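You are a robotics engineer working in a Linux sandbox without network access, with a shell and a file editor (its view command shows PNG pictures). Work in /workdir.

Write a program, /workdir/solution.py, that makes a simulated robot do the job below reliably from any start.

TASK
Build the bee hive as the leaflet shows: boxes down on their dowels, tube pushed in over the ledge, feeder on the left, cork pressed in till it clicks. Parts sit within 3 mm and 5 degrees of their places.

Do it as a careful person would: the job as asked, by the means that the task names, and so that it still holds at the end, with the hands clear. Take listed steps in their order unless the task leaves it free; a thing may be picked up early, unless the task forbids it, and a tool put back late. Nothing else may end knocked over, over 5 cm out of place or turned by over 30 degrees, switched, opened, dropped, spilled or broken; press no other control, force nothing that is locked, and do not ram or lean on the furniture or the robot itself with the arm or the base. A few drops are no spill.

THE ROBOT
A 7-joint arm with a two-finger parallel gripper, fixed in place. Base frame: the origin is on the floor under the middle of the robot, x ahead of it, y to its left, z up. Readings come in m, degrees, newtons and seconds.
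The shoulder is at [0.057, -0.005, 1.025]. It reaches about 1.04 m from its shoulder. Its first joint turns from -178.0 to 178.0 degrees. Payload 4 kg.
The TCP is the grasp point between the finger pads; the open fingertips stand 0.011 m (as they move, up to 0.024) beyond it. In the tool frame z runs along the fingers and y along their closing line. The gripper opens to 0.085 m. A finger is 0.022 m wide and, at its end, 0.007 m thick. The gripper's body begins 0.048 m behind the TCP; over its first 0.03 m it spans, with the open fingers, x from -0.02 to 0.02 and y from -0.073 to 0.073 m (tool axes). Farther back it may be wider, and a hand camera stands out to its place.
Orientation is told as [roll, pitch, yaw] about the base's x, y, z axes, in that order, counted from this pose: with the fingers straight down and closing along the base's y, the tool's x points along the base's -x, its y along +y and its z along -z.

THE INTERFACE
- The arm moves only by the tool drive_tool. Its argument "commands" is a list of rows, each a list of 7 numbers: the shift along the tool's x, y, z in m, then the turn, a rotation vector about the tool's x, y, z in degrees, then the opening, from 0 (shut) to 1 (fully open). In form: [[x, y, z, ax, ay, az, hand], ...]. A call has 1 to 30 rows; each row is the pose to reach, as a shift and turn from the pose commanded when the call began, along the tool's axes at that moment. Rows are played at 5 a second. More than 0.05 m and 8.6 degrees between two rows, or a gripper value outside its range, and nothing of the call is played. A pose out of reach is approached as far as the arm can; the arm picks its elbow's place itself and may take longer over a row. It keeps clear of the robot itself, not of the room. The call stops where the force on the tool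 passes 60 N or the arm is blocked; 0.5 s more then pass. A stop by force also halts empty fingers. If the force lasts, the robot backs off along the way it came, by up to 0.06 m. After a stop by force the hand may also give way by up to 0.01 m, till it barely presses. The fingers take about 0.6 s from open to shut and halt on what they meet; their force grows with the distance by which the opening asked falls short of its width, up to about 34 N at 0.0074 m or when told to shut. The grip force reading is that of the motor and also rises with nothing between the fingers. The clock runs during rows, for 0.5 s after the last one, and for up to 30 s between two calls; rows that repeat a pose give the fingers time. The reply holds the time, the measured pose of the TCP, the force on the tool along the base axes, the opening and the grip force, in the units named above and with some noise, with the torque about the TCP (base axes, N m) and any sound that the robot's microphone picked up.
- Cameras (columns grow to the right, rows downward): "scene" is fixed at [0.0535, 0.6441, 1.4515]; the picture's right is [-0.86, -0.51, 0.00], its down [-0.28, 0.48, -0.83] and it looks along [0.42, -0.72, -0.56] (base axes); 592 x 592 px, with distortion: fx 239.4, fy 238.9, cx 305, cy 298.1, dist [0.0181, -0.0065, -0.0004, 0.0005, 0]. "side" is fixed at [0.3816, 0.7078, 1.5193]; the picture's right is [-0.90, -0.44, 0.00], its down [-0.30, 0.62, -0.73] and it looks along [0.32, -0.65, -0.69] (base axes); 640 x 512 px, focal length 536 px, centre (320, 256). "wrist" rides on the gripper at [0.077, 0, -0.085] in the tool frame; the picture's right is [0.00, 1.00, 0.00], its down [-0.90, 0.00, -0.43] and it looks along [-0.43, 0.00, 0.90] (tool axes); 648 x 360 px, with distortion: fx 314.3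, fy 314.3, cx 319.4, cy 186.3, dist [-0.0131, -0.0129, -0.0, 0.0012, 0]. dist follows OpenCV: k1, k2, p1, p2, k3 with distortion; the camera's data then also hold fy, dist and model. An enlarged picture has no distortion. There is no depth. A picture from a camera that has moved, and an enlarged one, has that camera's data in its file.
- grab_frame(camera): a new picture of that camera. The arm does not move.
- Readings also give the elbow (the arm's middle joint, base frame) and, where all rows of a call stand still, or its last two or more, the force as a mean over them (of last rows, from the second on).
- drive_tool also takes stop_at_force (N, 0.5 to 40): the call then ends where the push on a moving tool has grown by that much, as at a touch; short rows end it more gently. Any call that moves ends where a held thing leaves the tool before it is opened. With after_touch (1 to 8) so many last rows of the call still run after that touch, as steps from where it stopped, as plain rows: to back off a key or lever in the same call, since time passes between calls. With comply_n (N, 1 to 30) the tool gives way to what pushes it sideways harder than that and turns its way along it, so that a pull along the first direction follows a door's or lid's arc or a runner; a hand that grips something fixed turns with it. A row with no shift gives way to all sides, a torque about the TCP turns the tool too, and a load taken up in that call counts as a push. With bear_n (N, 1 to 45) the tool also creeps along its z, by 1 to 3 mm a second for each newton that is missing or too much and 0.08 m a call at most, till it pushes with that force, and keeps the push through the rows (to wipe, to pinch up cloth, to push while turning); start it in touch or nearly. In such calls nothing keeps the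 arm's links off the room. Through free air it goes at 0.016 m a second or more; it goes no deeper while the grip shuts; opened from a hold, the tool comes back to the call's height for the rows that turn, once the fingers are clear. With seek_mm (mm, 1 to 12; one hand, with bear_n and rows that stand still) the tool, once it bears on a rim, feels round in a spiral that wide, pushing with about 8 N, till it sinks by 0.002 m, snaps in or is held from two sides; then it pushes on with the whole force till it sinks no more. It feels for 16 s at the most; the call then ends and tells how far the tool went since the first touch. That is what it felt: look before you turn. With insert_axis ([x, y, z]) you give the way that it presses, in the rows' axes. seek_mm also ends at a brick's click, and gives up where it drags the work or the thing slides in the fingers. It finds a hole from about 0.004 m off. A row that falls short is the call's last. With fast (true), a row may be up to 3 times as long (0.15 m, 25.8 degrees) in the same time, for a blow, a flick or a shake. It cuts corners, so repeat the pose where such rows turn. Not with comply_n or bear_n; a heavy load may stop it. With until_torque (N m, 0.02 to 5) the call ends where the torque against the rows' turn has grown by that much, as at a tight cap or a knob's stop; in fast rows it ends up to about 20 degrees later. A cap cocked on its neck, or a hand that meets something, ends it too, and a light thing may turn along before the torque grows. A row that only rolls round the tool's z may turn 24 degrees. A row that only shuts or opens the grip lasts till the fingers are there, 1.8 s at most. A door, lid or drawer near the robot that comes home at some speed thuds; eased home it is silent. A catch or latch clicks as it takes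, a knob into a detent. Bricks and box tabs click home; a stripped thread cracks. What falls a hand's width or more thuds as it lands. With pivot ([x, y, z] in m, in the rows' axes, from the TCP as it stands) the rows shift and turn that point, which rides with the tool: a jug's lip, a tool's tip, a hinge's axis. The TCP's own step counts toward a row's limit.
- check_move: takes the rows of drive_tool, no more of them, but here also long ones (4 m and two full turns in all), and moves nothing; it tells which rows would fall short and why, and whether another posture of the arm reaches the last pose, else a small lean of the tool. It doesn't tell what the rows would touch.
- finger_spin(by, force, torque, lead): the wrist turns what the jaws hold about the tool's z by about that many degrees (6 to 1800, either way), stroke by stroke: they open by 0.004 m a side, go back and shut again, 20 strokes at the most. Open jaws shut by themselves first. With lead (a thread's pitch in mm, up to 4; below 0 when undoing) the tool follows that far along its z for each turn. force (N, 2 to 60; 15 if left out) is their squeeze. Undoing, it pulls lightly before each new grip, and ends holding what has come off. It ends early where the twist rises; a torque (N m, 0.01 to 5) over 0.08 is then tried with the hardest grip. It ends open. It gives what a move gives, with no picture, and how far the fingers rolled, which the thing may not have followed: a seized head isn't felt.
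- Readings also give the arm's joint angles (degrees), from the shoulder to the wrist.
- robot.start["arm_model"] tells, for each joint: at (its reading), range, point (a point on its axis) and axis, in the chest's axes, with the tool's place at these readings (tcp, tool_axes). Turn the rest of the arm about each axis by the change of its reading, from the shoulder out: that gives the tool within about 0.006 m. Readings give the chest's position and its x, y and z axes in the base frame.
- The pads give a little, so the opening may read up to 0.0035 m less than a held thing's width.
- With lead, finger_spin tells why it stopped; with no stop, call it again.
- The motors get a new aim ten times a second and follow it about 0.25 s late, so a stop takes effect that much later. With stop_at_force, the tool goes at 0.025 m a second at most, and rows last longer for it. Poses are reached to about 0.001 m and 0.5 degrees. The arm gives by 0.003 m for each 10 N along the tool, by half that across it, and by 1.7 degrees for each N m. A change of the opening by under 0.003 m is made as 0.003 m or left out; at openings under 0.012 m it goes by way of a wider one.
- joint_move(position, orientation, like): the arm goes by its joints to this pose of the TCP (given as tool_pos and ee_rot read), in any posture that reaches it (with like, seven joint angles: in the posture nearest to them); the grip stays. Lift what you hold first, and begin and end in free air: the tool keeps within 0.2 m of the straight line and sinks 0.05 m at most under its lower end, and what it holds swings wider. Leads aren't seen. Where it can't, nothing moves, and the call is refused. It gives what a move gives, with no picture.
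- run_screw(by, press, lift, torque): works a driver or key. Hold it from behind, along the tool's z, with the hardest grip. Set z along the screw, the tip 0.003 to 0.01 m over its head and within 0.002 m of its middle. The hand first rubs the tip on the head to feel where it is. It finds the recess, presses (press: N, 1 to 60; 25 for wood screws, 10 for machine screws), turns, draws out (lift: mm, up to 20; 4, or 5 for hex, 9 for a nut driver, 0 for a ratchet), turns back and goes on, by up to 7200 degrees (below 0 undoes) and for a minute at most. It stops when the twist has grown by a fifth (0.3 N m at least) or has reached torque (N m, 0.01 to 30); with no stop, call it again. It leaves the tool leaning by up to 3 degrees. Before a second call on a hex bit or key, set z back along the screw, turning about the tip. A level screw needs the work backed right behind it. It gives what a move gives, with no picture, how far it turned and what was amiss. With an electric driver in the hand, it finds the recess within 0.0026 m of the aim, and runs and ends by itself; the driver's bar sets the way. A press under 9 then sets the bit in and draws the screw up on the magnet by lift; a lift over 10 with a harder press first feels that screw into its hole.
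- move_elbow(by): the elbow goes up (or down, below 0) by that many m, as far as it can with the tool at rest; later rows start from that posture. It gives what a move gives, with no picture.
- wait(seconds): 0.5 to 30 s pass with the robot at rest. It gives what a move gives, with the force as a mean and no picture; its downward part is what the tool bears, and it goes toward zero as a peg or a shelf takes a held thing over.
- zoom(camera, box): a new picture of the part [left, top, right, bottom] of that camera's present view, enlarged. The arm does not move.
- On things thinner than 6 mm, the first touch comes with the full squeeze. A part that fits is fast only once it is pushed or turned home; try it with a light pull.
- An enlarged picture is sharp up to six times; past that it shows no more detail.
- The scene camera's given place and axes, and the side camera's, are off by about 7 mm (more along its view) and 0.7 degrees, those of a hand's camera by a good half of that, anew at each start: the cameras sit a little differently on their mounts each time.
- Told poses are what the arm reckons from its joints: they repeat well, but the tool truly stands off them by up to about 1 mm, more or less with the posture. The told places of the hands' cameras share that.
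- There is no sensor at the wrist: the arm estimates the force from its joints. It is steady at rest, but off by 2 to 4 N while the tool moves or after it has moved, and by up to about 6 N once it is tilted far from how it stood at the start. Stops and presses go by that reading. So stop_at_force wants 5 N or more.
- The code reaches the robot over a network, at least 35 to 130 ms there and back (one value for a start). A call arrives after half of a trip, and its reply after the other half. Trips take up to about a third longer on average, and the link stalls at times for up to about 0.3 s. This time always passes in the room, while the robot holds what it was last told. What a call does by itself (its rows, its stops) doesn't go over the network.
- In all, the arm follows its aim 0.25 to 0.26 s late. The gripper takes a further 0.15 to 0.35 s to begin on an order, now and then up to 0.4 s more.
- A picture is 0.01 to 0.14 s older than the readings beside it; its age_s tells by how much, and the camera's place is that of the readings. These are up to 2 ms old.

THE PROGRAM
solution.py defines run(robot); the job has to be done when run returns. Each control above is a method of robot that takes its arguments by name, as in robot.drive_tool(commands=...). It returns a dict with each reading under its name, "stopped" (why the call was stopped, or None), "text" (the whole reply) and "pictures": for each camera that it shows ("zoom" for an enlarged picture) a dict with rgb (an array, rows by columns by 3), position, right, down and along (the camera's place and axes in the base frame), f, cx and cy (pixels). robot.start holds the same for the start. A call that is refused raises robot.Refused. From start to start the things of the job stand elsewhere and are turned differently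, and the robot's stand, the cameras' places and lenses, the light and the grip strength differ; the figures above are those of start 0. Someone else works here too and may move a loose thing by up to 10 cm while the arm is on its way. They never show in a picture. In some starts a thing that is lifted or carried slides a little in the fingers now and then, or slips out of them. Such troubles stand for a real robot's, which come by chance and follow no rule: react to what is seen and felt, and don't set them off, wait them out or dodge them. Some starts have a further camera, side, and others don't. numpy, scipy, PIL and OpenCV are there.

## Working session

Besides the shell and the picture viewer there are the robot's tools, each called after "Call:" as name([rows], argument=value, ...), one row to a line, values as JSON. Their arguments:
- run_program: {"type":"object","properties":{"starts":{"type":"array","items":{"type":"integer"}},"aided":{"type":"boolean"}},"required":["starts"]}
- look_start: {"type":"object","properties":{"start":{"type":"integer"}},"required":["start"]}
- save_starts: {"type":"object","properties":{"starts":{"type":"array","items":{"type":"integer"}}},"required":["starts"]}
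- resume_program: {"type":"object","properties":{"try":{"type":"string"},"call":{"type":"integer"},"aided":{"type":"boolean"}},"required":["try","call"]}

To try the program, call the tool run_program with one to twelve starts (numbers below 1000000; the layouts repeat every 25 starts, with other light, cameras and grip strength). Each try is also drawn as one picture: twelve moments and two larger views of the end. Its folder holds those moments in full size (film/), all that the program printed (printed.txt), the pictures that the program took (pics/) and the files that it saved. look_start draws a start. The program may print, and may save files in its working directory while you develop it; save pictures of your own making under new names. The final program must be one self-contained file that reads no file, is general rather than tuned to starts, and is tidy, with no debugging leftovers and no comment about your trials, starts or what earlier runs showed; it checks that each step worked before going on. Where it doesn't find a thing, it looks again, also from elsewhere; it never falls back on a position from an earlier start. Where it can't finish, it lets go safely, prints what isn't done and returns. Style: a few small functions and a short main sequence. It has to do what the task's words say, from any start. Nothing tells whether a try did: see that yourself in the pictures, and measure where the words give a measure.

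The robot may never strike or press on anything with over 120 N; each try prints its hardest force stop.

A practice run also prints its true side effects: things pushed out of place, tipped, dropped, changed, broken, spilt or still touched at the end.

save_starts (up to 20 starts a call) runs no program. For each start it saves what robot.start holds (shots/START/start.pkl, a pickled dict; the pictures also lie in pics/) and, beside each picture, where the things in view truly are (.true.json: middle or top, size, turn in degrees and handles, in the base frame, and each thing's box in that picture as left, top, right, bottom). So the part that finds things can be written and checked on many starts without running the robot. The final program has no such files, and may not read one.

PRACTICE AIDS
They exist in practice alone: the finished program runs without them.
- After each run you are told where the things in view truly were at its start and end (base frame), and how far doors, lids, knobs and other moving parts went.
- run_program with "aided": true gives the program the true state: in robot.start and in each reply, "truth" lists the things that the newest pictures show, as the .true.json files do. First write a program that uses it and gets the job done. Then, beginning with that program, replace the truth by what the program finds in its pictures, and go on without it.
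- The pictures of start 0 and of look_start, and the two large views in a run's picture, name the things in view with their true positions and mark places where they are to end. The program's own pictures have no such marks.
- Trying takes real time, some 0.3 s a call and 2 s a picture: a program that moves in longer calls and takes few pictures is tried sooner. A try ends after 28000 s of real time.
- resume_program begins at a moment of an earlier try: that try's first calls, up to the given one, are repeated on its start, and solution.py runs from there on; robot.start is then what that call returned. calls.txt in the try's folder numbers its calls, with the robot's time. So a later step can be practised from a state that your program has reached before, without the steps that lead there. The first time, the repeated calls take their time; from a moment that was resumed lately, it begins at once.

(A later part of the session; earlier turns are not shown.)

```bash
cd /workdir && ls && ls src tmp runs && cat src/a_shapes.py
```

```text
pics
runs
shots
solution.py
src
start0
tmp
runs:
002_start1
004_start0
005_start0
006_start0
007_start11
007_start12
007_start13
007_start17
007_start2
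007_start20
007_start24
007_start5
007_start7
007_start9

src:
a_shapes.py
b_vision.py

tmp:
X0.pkl
a.png
b.png
base.py
dims.py
fit_blue0.png
fit_blue1.png
fit_blue2.png
fit_cork0.png
fit_cork1.png
fit_feeder0.png
fit_feeder1.png
fit_floor0.png
fit_floor1.png
fit_floor2.png
fit_floor3.png
fit_floor4.png
fit_green0.png
fit_green1.png
fit_lid0.png
fit_lid1.png
fit_lid2.png
fit_tube0.png
fit_tube1.png
fit_tube2.png
fit_yellow0.png
fit_yellow1.png
fit_yellow2.png
grid.py
mont.py
o_12_10.png
o_12_11.png
o_12_3.png
o_12_4.png
o_12_5.png
o_12_7.png
o_12_8.png
o_12_9.png
o_12_floor.png
o_2_10.png
o_2_11.png
o_2_12.png
o_2_3.png
o_2_4.png
o_2_5.png
o_2_7.png
o_2_8.png
o_2_9.png
o_2_floor.png
o_9_10.png
o_9_11.png
o_9_3.png
o_9_4.png
o_9_5.png
o_9_7.png
o_9_8.png
o_9_9.png
o_9_floor.png
off1.py
side0.png
side18.png
side9.png
t.py
vis.py
"""Builds the bee hive, guided by the hand camera and by touch.

Lengths are in mm and angles in degrees. A pose is a 4 x 4 matrix. Every part's z axis points
the way it comes off the hive; the hive's x axis points from its ledge to its back.
"""
from dataclasses import dataclass, field
from itertools import product

import cv2
import numpy as np
from numpy.linalg import inv, norm
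from scipy.optimize import least_squares
from scipy.spatial.transform import Rotation


class Trouble(Exception):
    """A step has not worked; it may be tried again."""


# ---------------------------------------------------------------- poses

def pose(x=0, y=0, z=0, rx=0, ry=0, rz=0):
    T = np.eye(4)
    T[:3, :3], T[:3, 3] = cv2.Rodrigues(np.radians([rx, ry, rz]))[0], (x, y, z)
    return T


def numbers(T):
    return np.r_[T[:3, 3], Rotation.from_matrix(T[:3, :3]).as_rotvec(degrees=True)]


def carry(T, points):
    return np.asarray(points, float) @ T[:3, :3].T + T[:3, 3]


def unit(v):
    return v / (norm(v, axis=-1, keepdims=True) + 1e-12)


def angle(a, b):
    return np.degrees(np.arccos(np.clip(unit(a) @ unit(b), -1, 1)))


def grid(*axes):
    return np.stack(np.meshgrid(*axes), -1).reshape(-1, len(axes)).astype(float)


def around(reach, step):
    return np.arange(-(reach // step), reach // step + 1) * step


# ---------------------------------------------------------------- shapes

class Block:
    def __init__(self, x, y, z):
        self.low, self.high = np.array([x, y, z], float).T

    def holds(self, P, margin):
        return ((P > self.low - margin) & (P < self.high + margin)).all(-1)

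    def cloud(self, step):
        return grid(*[np.linspace(a, b, int((b - a) / step) + 2) for a, b in zip(self.low, self.high)])

    def edges(self):
        """Rows of a point on an edge and the edge's direction."""
        rows = []
        for axis, u, v in product(range(3), (0, 1), (0, 1)):
            n = int((self.high - self.low)[axis] / 5) + 1
            rows += [[*(self.low + np.roll([(i + 0.5) / n, u, v], axis) * (self.high - self.low)),
                      *np.eye(3)[axis]] for i in range(n)]
        return np.array(rows)


class Round:
    """A turned body, given by (height, radius) pairs along the z axis of a pose."""

    def __init__(self, profile, T=pose()):
        (self.z, self.r), self.T = np.array(profile, float).T, T

    def holds(self, P, margin):
        x, y, z = np.moveaxis(carry(inv(self.T), P), -1, 0)
        return ((z > self.z[0] - margin) & (z < self.z[-1] + margin)
                & (np.hypot(x, y) < np.interp(z, self.z, self.r) + margin))

    def placed(self, P, D):
        return np.c_[carry(self.T, P), D @ self.T[:3, :3].T]

    def circle(self, z, r):
        a = np.linspace(0, 2 * np.pi, int(8 + 2.5 * r), endpoint=False)
        return self.placed(np.c_[r * np.cos(a), r * np.sin(a), z + 0 * a], np.c_[-np.sin(a), np.cos(a), 0 * a])

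    def edges(self):
        return np.vstack([self.circle(z, r) for z, r in zip(self.z, self.r)])

    def flanks(self, eye):
        """The lines along which the sight from the eye grazes it."""
        x, y, z = carry(inv(self.T), eye)
        rows = [np.zeros((0, 6))]
        for i, side in product(np.flatnonzero(np.diff(self.z) > 1.2), (-1, 1)):
            (z0, z1), (r0, r1) = self.z[i:i + 2], self.r[i:i + 2]
            a = np.arctan2(y, x) + side * np.arccos(np.clip(
                (r0 + (z - z0) * (r1 - r0) / (z1 - z0)) / (np.hypot(x, y) + 1e-9), -1, 1))
            start = np.array([r0 * np.cos(a), r0 * np.sin(a), z0])
            line = np.array([r1 * np.cos(a), r1 * np.sin(a), z1]) - start
            n = int((z1 - z0) / 2) + 1
            rows.append(self.placed(start + np.outer((np.arange(n) + 0.5) / n, line), np.tile(unit(line), (n, 1))))
        return np.vstack(rows)


RAY = np.cumsum(np.minimum(0.5 * 1.2 ** np.arange(55), 5))


class Shape:
    """Solids less hollows. A turned shape shows only its outline and the given rings."""

    def __init__(self, solids, hollows=(), rings=None):
        self.solids, self.hollows = list(solids), list(hollows)
        self.all = np.vstack([body.edges() for body in self.solids + self.hollows])
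        self.bounds = Block(*zip(self.all[:, :3].min(0), self.all[:, :3].max(0)))
        self.middle = (self.bounds.low + self.bounds.high) / 2
        self.points = self.all[:, :3]
        self.turned = rings is not None
        self.lines = (np.vstack([self.all[:0]] + [solids[0].circle(*ring) for ring in rings])
                      if self.turned else self.creases())

    def creases(self):
        P, D = self.all[:, None, :3], self.all[:, None, 3:]
        u = unit(np.cross(D, D + np.where(abs(D[..., 2:]) > 0.5, [1, 0, 0], [0, 0, 1])))
        a = (np.arange(8)[:, None] + 0.5) * np.pi / 4
        filled = self.holds(P + 0.2 * (u * np.cos(a) + np.cross(D, u) * np.sin(a))).sum(1)
        return self.all[np.isin(filled, (1, 2, 6, 7))]

    def holds(self, P, margin=0):
        inside = self.bounds.holds(P, margin + 0.5)
        Q = P[inside]
        solid = np.any([body.holds(Q, margin) for body in self.solids], 0)
        inside[inside] = solid & ~np.any([body.holds(Q, 0.01 - margin) for body in self.hollows], 0)
        return inside

    def hides(self, P, eye, ray=RAY, margin=-0.05):
        return self.holds(P[:, None] + unit(eye - P)[:, None] * ray[:, None], margin).any(1)

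    def seen_from(self, eye):
        rows = np.vstack([body.flanks(eye) for body in self.solids if isinstance(body, Round)]
                         + [self.all if self.turned else self.all[:0]])
        P, ray = rows[:, :3], np.r_[-RAY[:10], 0, RAY[:10]]
        aside = 0.2 * unit(np.cross(rows[:, 3:], eye - P))
        outline = self.hides(P + aside, eye, ray, 0) != self.hides(P - aside, eye, ray, 0)
        rows = np.vstack([self.lines, rows[outline]])
        return rows[~self.hides(rows[:, :3], eye)]


# ---------------------------------------------------------------- the hand

DOWN = pose(ry=180)
CAMERA = pose(77, 0, -85) @ pose(ry=-25.5) @ pose(rz=90)
TIP = 24
BODY = [Block((-20, 20), (-45, 45), (-78, -48)), Block((-45, 45), (-45, 45), (-310, -78)),
        Block((45, 100), (-28, 28), (-115, -62)), Block((45, 90), (-45, 45), (-200, -140))]
BODY_CLOUD = np.vstack([block.cloud(16) for block in BODY])


def fingers(width):
    """Blocks round both fingers at an opening; the tips draw back as they open."""
    tip = TIP - 57 + np.sqrt(57 ** 2 - (width / 2 - 5) ** 2)
    return [Block((-half, half), sorted((side * width / 2, side * (width / 2 + thick))), z)
            for side in (-1, 1)
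            for half, thick, z in ((11, 8, (tip - 20, tip)), (11, 18, (tip - 42, tip - 20)), (18, 31, (-70, tip - 42)))]


def hand_cloud(width):
    return np.vstack([BODY_CLOUD] + [block.cloud(7) for block in fingers(width)])


# ---------------------------------------------------------------- the kit

@dataclass(eq=False)
class Part:
    name: str
    colour: str
    shape: Shape
    rests: tuple = (pose(),)                    # the ways it can lie on the table
    grasps: list = field(default_factory=list)  # (cost, the tool's pose in the part)
    width: float = 0                            # between the fingers
    marks: tuple = ()                           # unpainted patches, which tell its front
    support: "Part" = None
    seat: np.ndarray = None                     # its place in the support
    depth: float = 11                           # how far it engages
    push: float = 0                             # N that a push fit takes at most
    T: np.ndarray = None                        # where it is, if known
    built: bool = False

    @property
    def centre(self):
        return carry(self.T, self.shape.middle)

    @property
    def span(self):
        return norm(self.shape.bounds.high - self.shape.bounds.low)

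    @property
    def goal(self):
        return self.support.T @ self.seat


def square(half, low, high):
    return Block((-half, half), (-half, half), (low, high))


def dowels(z):
    return [Round([(z - 1, 4), (z + 7.5, 4), (z + 11, 1.6)], pose(k, k)) for k in (-60, 60)]


def rail_grasps(places, lowest):
    """Across a wall or bar that runs along the x axis of each place, the tips down to a height."""
    return [(0, place @ pose(0, 0, lowest + 12 * np.cos(np.radians(lean)) + 11 * abs(np.sin(np.radians(lean))))
             @ pose(rz=way) @ pose(ry=lean) @ DOWN @ pose(z=12 - TIP))
            for place, way, lean in product(places, (0, 180), around(40, 8))]


def round_grasps(height, slants, bites):
    """Across the axis at a height, at slants to it, with the tips reaching past it by a bite."""
    return [(i, pose(z=height) @ pose(ry=slant) @ DOWN @ pose(z=bite - TIP))
            for slant in slants for i, bite in enumerate(bites)]


def box(name, colour, height, hollows, support, z):
    walls = [pose(rz=a) @ pose(y=60) for a in (0, 90, 180, 270)]
    lining = grid(around(30, 6), [49.7], [height - 18, height - 13, height - 8])
    marks = [carry(pose(rz=a), lining) for a in (0, 180, 270)]
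    marks += [grid([k - 1, k + 1], [k - 1, k + 1], [height + 11.2]) for k in (-60, 60)]
    return Part(name, colour, Shape([square(70, 0, height)] + dowels(height), hollows),
                grasps=rail_grasps(walls, height - 25), width=20, marks=marks, support=support, seat=pose(z=z))


def plug(name, profile, rings, **more):
    return Part(name, "warm", Shape([Round(profile)], rings=rings), (pose(), pose(ry=90), pose(ry=180)), **more)


def make_kit():
    """The floor board, the feeder's block, and the parts in the leaflet's order."""
    floor = Part("floor board", "warm", Shape([square(70, -20, 0), Block((-125, 85), (-85, 85), (-30, -20)),
                                               Block((-108, -70), (-30, 30), (-20, -1))] + dowels(0)))
    block = Part("feeder block", "brown", Shape([square(30, 0, 22)], [Round([(0, 11), (22, 11)])]))
    entrance = pose(-44, 0, HOLE, ry=-90)
    nest = box("nest box", "blue", 50, [square(50, 0, 50), Round([(6, 8.5), (26, 8.5)], entrance)], floor, 0)
    tube = plug("entrance tube", [(0, 6.1), (3, 8), (26, 8), (26.01, 10.5), (27.5, 11.8), (29, 10.5), (52, 10.5)], [],
                grasps=round_grasps(40.5, around(140, 10), (7.5, 5)), width=21,
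                support=nest, seat=entrance, depth=26, push=35)
    brood = box("brood box", "green", 50, [square(50, 5, 50), square(30, 0, 5)], nest, 50)
    lower = box("lower honey box", "warm", 35, [square(50, 5, 35), square(12, 0, 5)], brood, 50)
    upper = box("upper honey box", "warm", 35, [square(50, 5, 35), square(12, 0, 5)], lower, 35)
    ring = Round([(19, 23), (20.3, 23)], pose(y=36))
    lid = Part("lid", "red", Shape([square(74, 0, 20), Block((-60, 60), (-7.5, 7.5), (20, 38)), ring],
                                   [Round([(0, 10.5), (20.3, 10.5)], pose(y=36)),
                                    Round([(0, 9.5), (20, 9.5)], pose(y=-36))]),
               grasps=rail_grasps([pose()], 23), width=15, marks=[ring.circle(20.5, 17)[:, :3]],
               support=upper, seat=pose(z=35))
    cork = plug("cork", [(0, 7.5), (2.5, 9), (12, 9), (12.01, 12.5), (29, 12.5), (30, 11.5)], [],
                grasps=round_grasps(22, around(140, 10), (7, 4.5)), width=25,
                support=lid, seat=pose(0, -36, 8), depth=12, push=35)
    feeder = plug("feeder", [(0, 7.5), (3, 10), (16, 10), (16.01, 18), (25.3, 18), (25.31, 17), (57, 17),
                             (59.1, 16.1), (60, 14)], [(25.4, 17.05)],
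                  grasps=round_grasps(46, around(140, 10), (10, 7)), width=34,
                  support=lid, seat=pose(0, 36, 4), depth=16)
    return floor, block, [nest, tube, brood, lower, upper, lid, cork, feeder]


HOLE = 22
```

```bash
cd /workdir && cat src/b_vision.py && cat tmp/base.py && cat tmp/off1.py && cat solution.py
```

```text
# ---------------------------------------------------------------- seeing

HUES = {"warm": (42, 19, 0.17), "blue": (215, 22, 0.3), "green": (122, 38, 0.17),
        "red": (358, 14, 0.35), "brown": (17, 7, 0.35)}    # hue, its spread, least saturation
STILL = (20, 20, 1, 0.1, 0.1, 10)                          # how far a thing on the table may be off its guess
LOOSE = (5, 5, 5, 5, 5, 5)


class Shot:
    """An undistorted picture with the camera's pose and the things that may be in the way."""

    def __init__(self, data, mount, grey, screens):
        u, _, v = np.linalg.svd(np.c_[data["right"], data["down"], data["along"]])
        told = pose(*np.multiply(data["position"], 1000))
        told[:3, :3] = u @ v
        self.T, self.f, self.c = told @ mount, data["f"], np.array([data["cx"], data["cy"]])
        self.eye, self.screens = self.T[:3, 3], screens
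        self.rgb = cv2.GaussianBlur(np.float32(data["rgb"]), (0, 0), 0.7)
        self.hsv = cv2.cvtColor(self.rgb / np.float32(grey), cv2.COLOR_RGB2HSV)

    def pixels(self, P):
        Q = carry(inv(self.T), P)
        return self.c + self.f * Q[..., :2] / np.maximum(Q[..., 2:], 1)

    def scale(self, point):
        return self.f / norm(point - self.eye)

    def shows(self, P, apart_from=None):
        uv = self.pixels(P)
        free = ((uv > 3) & (uv < np.array(self.rgb.shape[1::-1]) - 4)).all(-1)
        for shape, T in self.screens:
            if shape is not apart_from:
                free &= ~shape.hides(carry(inv(T), P), carry(inv(T), self.eye), margin=-0.8)
        return free

    def edges(self, shape, T):
        rows = shape.seen_from(carry(inv(T), self.eye))
        return rows[self.shows(carry(T, rows[:, :3]), shape)]

    def normals(self, rows, T):
        uv = self.pixels(carry(T, rows[:, :3]))
        return uv, unit(self.pixels(carry(T, rows[:, :3] + 0.1 * rows[:, 3:])) - uv)[:, ::-1] * [1, -1]

    def mask(self, colour):
        hue, spread, least = HUES[colour]
        return np.float32((hue_gap(self.hsv[..., 0], hue) < spread) & (self.hsv[..., 1] > least)
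                          & (self.hsv[..., 2] > 0.2))


def sample(image, uv, how=cv2.INTER_LINEAR):
    flat = np.float32(uv).reshape(len(uv), -1, 2)
    return cv2.remap(image, flat, None, how).reshape(uv.shape[:-1] + image.shape[2:])


def hue_gap(a, b):
    return abs((a - b + 180) % 360 - 180)


def table_grey(rgb):
    """The commonest nearly neutral colour."""
    rgb = cv2.blur(np.float32(rgb), (5, 5)).reshape(-1, 3) + 1
    rgb = rgb[rgb[:, 1] > 60]
    tint, mode = np.log(rgb[:, ::2] / rgb[:, 1:2]), 0
    for reach in (0.35, 0.2, 0.12, 0.08):
        near = norm(tint - mode, axis=1) < reach
        mode = np.median(tint[near], 0)
    return np.median(rgb[near], 0)


def match(shot, shape, T, span):
    """Pairs the shape's edges with the picture's, up to span mm away: points, pixels, normals, weights, gaps."""
    rows = shot.edges(shape, T)
    if len(rows) < 12:
        raise Trouble("it is out of sight")
    uv, n = shot.normals(rows, T)
    span = max(2.5, span * shot.scale(carry(T, shape.middle)))
    steps, along = around(span + 1, 0.5), n[:, None, None, ::-1] * [1, -1] * around(2, 1)[:, None]
    profile = sample(shot.rgb, uv[:, None, None] + n[:, None, None] * steps[:, None, None] + along,
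                     cv2.INTER_CUBIC).mean(2)
    slope = norm(profile[:, 2:] - profile[:, :-2], axis=-1)
    a, b, c = slope[:, :-2], slope[:, 1:-1], slope[:, 2:]
    merit = (b >= a) * (b > c) * (b > 3) * np.sqrt(b) * np.exp(-(steps[2:-2] / span) ** 2)
    best = np.arange(len(rows)), merit.argmax(1)
    gap = steps[2:-2][best[1]] + np.clip(0.25 * (a - c)[best] / np.minimum((a - 2 * b + c)[best], -1e-6), -1, 1)
    return rows[:, :3], uv + n * gap[:, None], n, (merit[best] > 0) * np.minimum(b[best] / 15, 1), gap


def adjust(shots, shape, poses, sigma, spans):
    """The numbers v, of spread sigma, for which poses(v) puts the shape's edges on those of each shot."""
    v = np.zeros(len(sigma))
    for span in spans:
        pairs = [match(shot, shape, T, span) for shot, T in zip(shots, poses(v))]

        def misfit(v):
            out = [v / sigma]
            for shot, T, (P, uv, n, weight, _) in zip(shots, poses(v), pairs):
                soft = max(0.6, span * shot.scale(T[:3, 3]) / 4)
                gap = ((shot.pixels(carry(T, P)) - uv) * n).sum(1) / soft
                out.append(weight * np.sign(gap) * np.sqrt(np.log1p(gap ** 2)) * soft)
            return np.concatenate(out)
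        v = v + least_squares(lambda d: misfit(v + d), 0 * v, max_nfev=8).x
    return v


def refine(shot, shape, T, sigma, frame=None, spans=(4, 2.5, 1.5, 0.8, 0.5)):
    """Improves a pose; sigma is counted in the frame. Gives the share of edges that agree, and the pose."""
    frame = pose(*carry(T, shape.middle)) if frame is None else frame
    rest = inv(frame) @ T
    try:
        T = frame @ pose(*adjust([shot], shape, lambda v: [frame @ pose(*v) @ rest], np.array(sigma), spans)) @ rest
        *_, weight, gap = match(shot, shape, T, 0.7)
    except Trouble:
        return 0, T
    return np.mean((weight > 0.25) & (abs(gap) < max(1.1, 0.3 * shot.scale(T[:3, 3])))), T


def sweep(shot, shape, guesses, shifts, step):
    """Tries each guess at each shift; gives each one's best place, the likeliest first."""
    blur = max(1, 0.6 * step * shot.scale(carry(guesses[0], shape.middle)))
    gx, gy = (cv2.Sobel(shot.rgb, -1, *d) for d in ((1, 0), (0, 1)))
    lines = cv2.Canny(np.int16(gx), np.int16(gy), 16, 32, L2gradient=True) > 0
    ways = unit(np.dstack([(gx * gx - gy * gy).sum(2), 2 * (gx * gy).sum(2)])) * lines[..., None]
    ways = cv2.GaussianBlur(np.float32(ways), (0, 0), blur) * np.float32(blur * 2.5)
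    found = []
    for T in guesses:
        rows = shot.edges(shape, T)
        if len(rows) >= 12:
            rows = rows[::len(rows) // 200 + 1]
            n = shot.normals(rows, T)[1]
            seen = sample(ways, shot.pixels(carry(T, rows[:, :3]) + shifts[:, None]))
            score = np.clip((seen * np.c_[n[:, 0] ** 2 - n[:, 1] ** 2, 2 * n.prod(1)]).sum(2), 0, 1).mean(1)
            found.append((score.max(), pose(*shifts[score.argmax()]) @ T))
    return [T for _, T in sorted(found, key=lambda pair: -pair[0])]


def resting(part, rest, x, y, table, yaw):
    T = pose(rz=yaw) @ rest @ pose(*-part.shape.middle)
    return pose(x, y, table - carry(T, part.shape.points)[:, 2].min()) @ T


def recognise(shot, part, x, y, table, sigma=STILL):
    """The best fit of a part that rests near a place."""
    small, fits = part.span < 100, [(0, None)]
    step = 1.5 if small else 3
    shifts = grid(around(14 * step, step), around(14 * step, step), [0])
    for rest in part.rests:
        upright = part.shape.turned and abs(rest[2, 2]) > 0.5
        yaws = [0] if upright else np.arange(0, 360 if part.shape.turned or not part.grasps or len(part.marks) == 1 else 180, 8 if small else 5)
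        guesses = sweep(shot, part.shape, [resting(part, rest, x, y, table, a) for a in yaws], shifts, step)
        fits += [refine(shot, part.shape, T, sigma) for T in guesses[:3]]
    return max(fits, key=lambda fit: fit[0])


def facing(shot, part, T):
    """Of the quarter turns of a box or lid, the one whose marks lie on unpainted wood; None in doubt."""
    top = part.shape.bounds.high[2] - part.depth
    paint = np.median((sample(shot.hsv, shot.pixels(carry(T, np.vstack(
        [carry(pose(rz=a), grid(around(45, 5), [63], [top])) for a in (0, 90, 180, 270)]))), cv2.INTER_NEAREST)[:, 0] + 90) % 360) - 90
    votes = []
    for turned in [T @ pose(rz=a) for a in (0, 90, 180, 270)]:
        vote = 0
        for P in part.marks:
            P = carry(turned, P[~part.shape.hides(P, carry(inv(turned), shot.eye))])
            P = P[shot.shows(P, part.shape)]
            if len(P) > 3 and np.ptp(shot.pixels(P) @ np.linalg.svd(shot.pixels(P) - shot.pixels(P).mean(0))[2][1]) > 1.5:
                hue, saturation, _ = sample(shot.hsv, shot.pixels(P), cv2.INTER_NEAREST).T
                vote += np.median(np.clip(hue_gap(hue, paint) / 8 + (saturation < 0.15), 0, 1)) - 0.5
        votes.append((vote, turned))
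    votes.sort(key=lambda pair: -pair[0])
    return votes[0][1] if votes[0][0] - votes[1][0] > 0.3 else None


def outline_mask(shot, shape, T):
    mask = np.zeros(shot.rgb.shape[:2], np.uint8)
    return cv2.fillConvexPoly(mask, cv2.convexHull(np.int32(shot.pixels(carry(T, shape.points)))), 1)


def patches(shot, part, known, table):
    """Places in reach with a patch of the part's colour and size that no known thing explains."""
    mask = shot.mask(part.colour)
    for other in known:
        mask *= 1 - cv2.dilate(outline_mask(shot, other.shape, other.T), np.ones((5, 5), np.uint8))
    cell, radius = 3, 80 if part.span > 150 else 30 if part.colour == "brown" else 14
    places = grid(np.arange(300, 1050, cell), np.arange(-750, 750, cell), [table + (30 if radius > 50 else 20)])
    places = places.reshape(-1, 750 // cell, 3)
    disc = np.float32(norm(grid(*[around(radius, cell)] * 2), axis=1) <= radius)
    disc = disc.reshape(-1, int(np.sqrt(len(disc))))
    share = cv2.filter2D(sample(mask, shot.pixels(places)), -1, disc / disc.sum())
    share = cv2.GaussianBlur(share, (0, 0), radius / cell / 3)
    peaks = (share > 0.22) & (share == cv2.dilate(share, np.uint8(disc)))
    return sorted(places[peaks], key=lambda p: p[0])
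import numpy as np, cv2, pickle
from scipy.spatial.transform import Rotation as Rot
DOWN = np.diag([-1.0, 1.0, -1.0])
SH = np.array([0.06, 0, 1.025])
def rot_of(r): return Rot.from_euler('xyz', r['ee_rot'], degrees=True).as_matrix() @ DOWN
def Rz(a): return Rot.from_euler('z', a, degrees=True).as_matrix()
def Ry(a): return Rot.from_euler('y', a, degrees=True).as_matrix()
def Rx(a): return Rot.from_euler('x', a, degrees=True).as_matrix()
def RV(v): return Rot.from_rotvec(v, degrees=True).as_matrix()
def az(p): return np.degrees(np.arctan2(p[1] - SH[1], p[0] - SH[0]))
def split(R, p):
    z = -R[:, 2]; ax = np.cross([0, 0, 1], z); n = np.linalg.norm(ax)
    lean = ax / max(n, 1e-9) * np.degrees(np.arctan2(n, z[2]))
    M = RV(-lean) @ R @ DOWN
    yaw = np.degrees(np.arctan2(M[1, 0], M[0, 0]))
    return np.array([*lean[:2], (yaw - az(p)) % 360 + az(p)])
def join(v): return RV([v[0], v[1], 0]) @ Rz(v[2]) @ DOWN
def reach(p, R): return np.linalg.norm(p - 0.3095 * R[:, 2] - SH)
def brief(r): return ' | '.join(l for l in r['text'].split('\n') if not l.startswith(('chest', 'elbow')))
class Arm:
    def __init__(s, robot):
        s.robot = robot; s.take(robot.start); s.g = 1.0; s.log = []
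    def take(s, r):
        s.r = r; s.p = np.array(r['tool_pos']); s.R = rot_of(r); return r
    def go(s, p=None, R=None, g=None, step=0.04, turn=8.0, hold=0, say=False, **kw):
        p = s.p if p is None else np.array(p, float); R = s.R if R is None else R
        if g is not None: s.g = g
        while True:
            a, b = split(s.R, s.p), split(R, p)
            n = max(1, int(np.ceil(max(np.linalg.norm(p - s.p) / step, np.linalg.norm(b - a) / turn))))
            m = min(n, 20)
            rows = []
            for t in (np.arange(m) + 1) / n:
                rows.append([*(s.R.T @ (p - s.p) * t), *Rot.from_matrix(s.R.T @ join(a + (b - a) * t)).as_rotvec(degrees=True), s.g])
            rows += [rows[-1]] * (hold if m == n else 0)
            p0 = s.p
            r = s.take(s.robot.drive_tool(commands=[[float(v) for v in r] for r in rows], **kw))
            miss = np.linalg.norm(p0 + (p - p0) * m / n - s.p)
            if say or r['stopped'] or miss > 0.003: print('go', np.round(p, 4), 'miss %.4f' % miss, brief(r))
            if m == n or r['stopped'] or miss > 0.01: return r
    def cam(s):
        return dict(position=s.p + s.R @ CAM, right=s.R @ [0, 1, 0], down=s.R @ [-0.903, 0, -0.43], along=s.R @ LOOK, f=314.3, cx=319.4, cy=186.3)
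    def keep(s, r, name):
        c = list(r['pictures'].values())[0]
        s.log.append(dict(name=name, pic=c, p=s.p, R=s.R, r={k: v for k, v in s.r.items() if k != 'pictures'}, truth=r.get('truth')))
        pickle.dump(s.log, open('log.pkl', 'wb'))
        cv2.imwrite('%02d_%s.png' % (len(s.log) - 1, name), c['rgb'][..., ::-1])
    def zoom(s, P, size, name):
        c = s.cam(); u = project(c, P); h = c['f'] * size / ((np.array(P) - c['position']) @ c['along']) / 2
        box = [max(0, u[0] - h * 1.8), max(0, u[1] - h), min(648, u[0] + h * 1.8), min(360, u[1] + h)]
        s.keep(s.robot.zoom(camera='wrist', box=[int(v) for v in box]), name)
    def grab(s, name, cam='wrist'): s.keep(s.robot.grab_frame(camera=cam), name)
    def view(s, P, yaw, dist, pitch=0, row=150):
        R = Rz(yaw) @ Ry(pitch) @ DOWN
        d = R @ (LOOK + (row - 186.3) / 314.3 * np.array([-0.903, 0, -0.43])); d /= np.linalg.norm(d)
        p = np.array(P) - dist * d - R @ CAM
        print('view', np.round(p, 3), 'reach %.3f' % reach(p, R))
        s.go([*s.p[:2], max(s.p[2], 0.9)]); s.go([*p[:2], max(p[2], 0.9)], R); s.go(p, R, hold=1)
def project(c, P):
    d = np.asarray(P, float) - c['position']
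    return np.array([c['cx'] + c['f'] * (d @ c['right']) / (d @ c['along']), c['cy'] + c['f'] * (d @ c['down']) / (d @ c['along'])])
CAM = np.array([0.077, 0, -0.085]); LOOK = np.array([-0.43, 0, 0.903])
import sys, pickle, json, time
exec(open('src/a_shapes.py').read()); exec(open('src/b_vision.py').read())
floor, block, kit = make_kit()
by = dict(blue=kit[0], bamboo=kit[1], green=kit[2], yellow=kit[3], red=kit[5], cork=kit[6], syrup=kit[7], feeder=block)
def draw(shot, shape, T, name):
    im = np.uint8(shot.rgb[..., ::-1]).copy()
    for u in shot.pixels(carry(T, shot.edges(shape, T)[:, :3])): cv2.circle(im, tuple(np.int32(u * 16)), 14, (255, 0, 255), -1, cv2.LINE_AA, 4)
    cv2.imwrite(name, im)
rng = np.random.default_rng(0)
for s in map(int, sys.argv[1:]):
    log = pickle.load(open(f'runs/007_start{s}/log.pkl', 'rb'))
    tr = json.load(open(f'shots/{s}/pics/000_scene.true.json'))['things']
    grey = table_grey(log[0]['pic']['rgb'])
    def mk(l):
        T = pose(*l['p'] * 1000); T[:3, :3] = l['R']
        return Shot(l['pic'], pose(), grey, [(Shape(fingers(85)), T)])
    w = mk(log[0]); print(s, grey.round(), 'floor patches', [p[:2].round().tolist() for p in patches(w, floor, [], 740)])
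    p = min(patches(w, floor, [], 740), key=lambda p: abs(p[1]) + p[0])
    t0 = time.time(); sh = mk(log[1]); q, T = recognise(sh, floor, p[0] - 20, p[1], 740, (20, 20, 10, .5, .5, 10)); print('  floor %.2f' % q, numbers(T).round(1), '%.1fs' % (time.time() - t0))
    draw(sh, floor.shape, T, f'tmp/o_{s}_floor.png'); table = T[2, 3] - 30
    for i, l in enumerate(log):
        n = l['name']
        if n in ('survey', 'floor', 'leaf'): continue
        sh = mk(l); ts = [t for t in tr if t['name'].startswith(n)]
        t = min(ts, key=lambda t: norm(sh.pixels(np.array(t['centre']) * 1000) - [324, 180])); c = np.array(t['centre']) * 1000
        x, y = c[:2] + rng.uniform(-8, 8, 2); t0 = time.time()
        part = by[n]; q, T = recognise(sh, part, x, y, table, (20, 20, 4, .3, .3, 10))
        o = ''
        if part.marks:
            F = facing(sh, part, T); o = 'doubt' if F is None else 'yawerr %.1f' % ((np.degrees(np.arctan2(F[1, 0], F[0, 0])) - 90 - t['yaw'] + 180) % 360 - 180)
        if part.shape.turned: o = 'axis %s others ' % T[:3, 2].round(2) + ' '.join('%.2f' % recognise(sh, k, x, y, table, (20, 20, 4, .3, .3, 10))[0] for k in kit if k.shape.turned and k is not part)
        print('  %s %.2f' % (n, q), (carry(T, part.shape.middle) - c).round(1), o, '%.1fs' % (time.time() - t0))
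        draw(sh, part.shape, T, f'tmp/o_{s}_{i}.png')
import numpy as np, cv2, pickle
from scipy.spatial.transform import Rotation as Rot
DOWN = np.diag([-1.0, 1.0, -1.0])
SH = np.array([0.06, 0, 1.025])
def rot_of(r): return Rot.from_euler('xyz', r['ee_rot'], degrees=True).as_matrix() @ DOWN
def Rz(a): return Rot.from_euler('z', a, degrees=True).as_matrix()
def Ry(a): return Rot.from_euler('y', a, degrees=True).as_matrix()
def Rx(a): return Rot.from_euler('x', a, degrees=True).as_matrix()
def RV(v): return Rot.from_rotvec(v, degrees=True).as_matrix()
def az(p): return np.degrees(np.arctan2(p[1] - SH[1], p[0] - SH[0]))
def split(R, p):
    z = -R[:, 2]; ax = np.cross([0, 0, 1], z); n = np.linalg.norm(ax)
    lean = ax / max(n, 1e-9) * np.degrees(np.arctan2(n, z[2]))
    M = RV(-lean) @ R @ DOWN
    yaw = np.degrees(np.arctan2(M[1, 0], M[0, 0]))
    return np.array([*lean[:2], (yaw - az(p)) % 360 + az(p)])
def join(v): return RV([v[0], v[1], 0]) @ Rz(v[2]) @ DOWN
def reach(p, R): return np.linalg.norm(p - 0.3095 * R[:, 2] - SH)
def brief(r): return ' | '.join(l for l in r['text'].split('\n') if not l.startswith(('chest', 'elbow')))
class Arm:
    def __init__(s, robot):
        s.robot = robot; s.take(robot.start); s.g = 1.0; s.log = []
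    def take(s, r):
        s.r = r; s.p = np.array(r['tool_pos']); s.R = rot_of(r); return r
    def go(s, p=None, R=None, g=None, step=0.04, turn=8.0, hold=0, say=False, **kw):
        p = s.p if p is None else np.array(p, float); R = s.R if R is None else R
        if g is not None: s.g = g
        while True:
            a, b = split(s.R, s.p), split(R, p)
            n = max(1, int(np.ceil(max(np.linalg.norm(p - s.p) / step, np.linalg.norm(b - a) / turn))))
            m = min(n, 20)
            rows = []
            for t in (np.arange(m) + 1) / n:
                rows.append([*(s.R.T @ (p - s.p) * t), *Rot.from_matrix(s.R.T @ join(a + (b - a) * t)).as_rotvec(degrees=True), s.g])
            rows += [rows[-1]] * (hold if m == n else 0)
            p0 = s.p
            r = s.take(s.robot.drive_tool(commands=[[float(v) for v in r] for r in rows], **kw))
            miss = np.linalg.norm(p0 + (p - p0) * m / n - s.p)
            if say or r['stopped'] or miss > 0.003: print('go', np.round(p, 4), 'miss %.4f' % miss, brief(r))
            if m == n or r['stopped'] or miss > 0.01: return r
    def cam(s):
        return dict(position=s.p + s.R @ CAM, right=s.R @ [0, 1, 0], down=s.R @ [-0.903, 0, -0.43], along=s.R @ LOOK, f=314.3, cx=319.4, cy=186.3)
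    def keep(s, r, name):
        c = list(r['pictures'].values())[0]
        s.log.append(dict(name=name, pic=c, p=s.p, R=s.R, r={k: v for k, v in s.r.items() if k != 'pictures'}, truth=r.get('truth')))
        pickle.dump(s.log, open('log.pkl', 'wb'))
        cv2.imwrite('%02d_%s.png' % (len(s.log) - 1, name), c['rgb'][..., ::-1])
    def zoom(s, P, size, name):
        c = s.cam(); u = project(c, P); h = c['f'] * size / ((np.array(P) - c['position']) @ c['along']) / 2
        box = [max(0, u[0] - h * 1.8), max(0, u[1] - h), min(648, u[0] + h * 1.8), min(360, u[1] + h)]
        s.keep(s.robot.zoom(camera='wrist', box=[int(v) for v in box]), name)
    def grab(s, name, cam='wrist'): s.keep(s.robot.grab_frame(camera=cam), name)
    def view(s, P, yaw, dist, pitch=0, row=150):
        R = Rz(yaw) @ Ry(pitch) @ DOWN
        d = R @ (LOOK + (row - 186.3) / 314.3 * np.array([-0.903, 0, -0.43])); d /= np.linalg.norm(d)
        p = np.array(P) - dist * d - R @ CAM
        print('view', np.round(p, 3), 'reach %.3f' % reach(p, R))
        s.go([*s.p[:2], max(s.p[2], 0.9)]); s.go([*p[:2], max(p[2], 0.9)], R); s.go(p, R, hold=1)
def project(c, P):
    d = np.asarray(P, float) - c['position']
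    return np.array([c['cx'] + c['f'] * (d @ c['right']) / (d @ c['along']), c['cy'] + c['f'] * (d @ c['down']) / (d @ c['along'])])
CAM = np.array([0.077, 0, -0.085]); LOOK = np.array([-0.43, 0, 0.903])
def run(robot):
    a = Arm(robot)
    print(robot.start['truth'])
    r = a.take(robot.joint_move(position=[0.55, 0, 1.23], orientation=[0, 35, 180], like=[0, 10, 0, 70, 0, 60, 0]))
    print(brief(r))
    done = []
    for s in (0, -35, 35):
        a.go(SH + Rz(s) @ [0.5, 0, 0.21], Rz(180 + s) @ Ry(35) @ DOWN, hold=2, say=True)
        r = robot.zoom(camera='wrist', box=[0, 0, 648, 360]); a.keep(r, 'survey')
        T = np.linalg.inv(np.vstack([np.c_[a.R, a.p], [0, 0, 0, 1]])) @ [*r['pictures']['zoom']['position'], 1]
        print('cam in tool', np.round(T, 4), r['pictures']['zoom']['f'], r['pictures']['zoom']['cx'], r['pictures']['zoom']['cy'], r['pictures']['zoom']['rgb'].shape)
        a.take(robot.wait(seconds=0.5)); print(brief(a.r))
        for t in robot.start['truth']:
            if (s > 0 and t['centre'][1] > 0.1) or (s < 0 and t['centre'][1] <= 0.1):
                a.zoom(t['centre'], 0.25 if t['size'][0] > 0.1 else 0.11, t['name'].split()[0])
        if s == 0: a.zoom([0.58, 0.03, 0.77], 0.42, 'floor')
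    a.go(SH + [0.5, 0, 0.1], Rz(180) @ Ry(70) @ DOWN, hold=2, say=True)
    a.grab('leaf')
```

View /workdir/start0/pics/000_side.png

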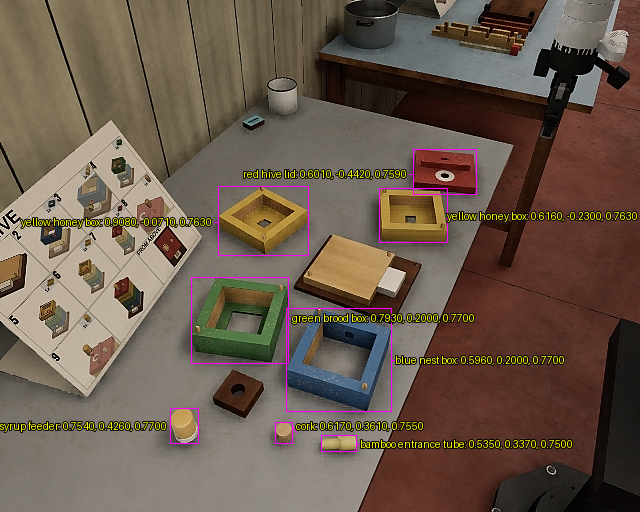

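```bash
cd /workdir && ls runs/006_start0 runs/006_start0/pics | head -100; cat shots/0/pics/000_scene.true.json | head -c 3500; cat tmp/grid.py
```

```text
runs/006_start0:
00_survey.png
01_survey.png
02_survey.png
03_floor.png
04_floor.png
05_floor.png
06_floor.png
07_floor.png
08_blue.png
09_blue.png
10_blue.png
11_tube.png
12_tube.png
13_tube.png
14_cork.png
15_cork.png
16_feeder.png
17_feeder.png
18_green.png
19_green.png
20_yellow.png
21_yellow.png
22_yellow.png
23_lid.png
24_lid.png
25_lid.png
calls.txt
film
film.png
log.pkl
pics
printed.txt
solution.py

runs/006_start0/pics:
000_scene.json
000_scene.png
000_side.json
000_side.png
000_wrist.json
000_wrist.png
003_wrist.json
003_wrist.png
005_wrist.json
005_wrist.png
008_wrist.json
008_wrist.png
013_zoom.json
013_zoom.png
018_zoom.json
018_zoom.png
022_zoom.json
022_zoom.png
029_zoom.json
029_zoom.png
034_zoom.json
034_zoom.png
039_zoom.json
039_zoom.png
044_zoom.json
044_zoom.png
050_zoom.json
050_zoom.png
056_zoom.json
056_zoom.png
062_zoom.json
062_zoom.png
067_zoom.json
067_zoom.png
072_zoom.json
072_zoom.png
078_zoom.json
078_zoom.png
083_zoom.json
083_zoom.png
089_zoom.json
089_zoom.png
094_zoom.json
094_zoom.png
099_zoom.json
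099_zoom.png
105_zoom.json
105_zoom.png
110_zoom.json
110_zoom.png
116_zoom.json
116_zoom.png
120_zoom.json
120_zoom.png
125_zoom.json
125_zoom.png
131_zoom.json
131_zoom.png
{"time_s": 0.0, "things": [{"name": "blue nest box", "centre": [0.596, 0.2, 0.77], "size": [0.14, 0.14, 0.061], "yaw": 6.0, "tilt": 0, "foot_top_z": [0.74, 0.801], "box": [217, 327, 269, 370]}, {"name": "green brood box", "centre": [0.793, 0.2, 0.77], "size": [0.14, 0.14, 0.061], "yaw": 106.0, "tilt": 0, "foot_top_z": [0.74, 0.801], "box": [183, 313, 233, 349]}, {"name": "yellow honey box", "centre": [0.616, -0.23, 0.763], "size": [0.14, 0.14, 0.046], "yaw": 23.0, "tilt": 0, "foot_top_z": [0.74, 0.786], "box": [282, 284, 313, 307]}, {"name": "yellow honey box", "centre": [0.908, -0.071, 0.763], "size": [0.14, 0.14, 0.046], "yaw": -13.0, "tilt": 0, "foot_top_z": [0.74, 0.786], "box": [216, 281, 254, 307]}, {"name": "red hive lid", "centre": [0.601, -0.442, 0.759], "size": [0.148, 0.148, 0.038], "yaw": -73.0, "tilt": 0, "foot_top_z": [0.74, 0.778], "box": [303, 271, 333, 289]}, {"name": "syrup feeder", "centre": [0.754, 0.426, 0.77], "size": [0.036, 0.036, 0.06], "yaw": -166.0, "tilt": 0, "foot_top_z": [0.74, 0.8], "box": [158, 361, 173, 377]}, {"name": "bamboo entrance tube", "centre": [0.535, 0.337, 0.75], "size": [0.022, 0.052, 0.022], "yaw": -60.0, "tilt": 15, "foot_top_z": [0.737, 0.764], "box": [223, 378, 239, 385]}, {"name": "cork", "centre": [0.617, 0.361, 0.755], "size": [0.025, 0.025, 0.03], "yaw": -57.0, "tilt": 0, "foot_top_z": [0.74, 0.77], "box": [204, 370, 212, 380]}]}import sys, cv2, numpy as np
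out, cols, *fs = sys.argv[1:]
cols=int(cols)
sc=1.0
if fs[0].startswith('x'): sc=float(fs[0][1:]); fs=fs[1:]
ims=[cv2.imread(f) for f in fs]
ims=[cv2.resize(i,None,fx=sc,fy=sc,interpolation=cv2.INTER_AREA if sc<1 else cv2.INTER_CUBIC) if sc!=1 else i for i in ims]
H=max(i.shape[0] for i in ims); W=max(i.shape[1] for i in ims)
rows=(len(ims)+cols-1)//cols
m=np.zeros((rows*H,cols*W,3),np.uint8)
for k,i in enumerate(ims):
    m[k//cols*H:k//cols*H+i.shape[0],k%cols*W:k%cols*W+i.shape[1]]=i
    cv2.putText(m,fs[k].split('/')[-1][:-4],(k%cols*W+3,k//cols*H+12),0,0.42,(255,0,255),1)
cv2.imwrite(out,m)
```

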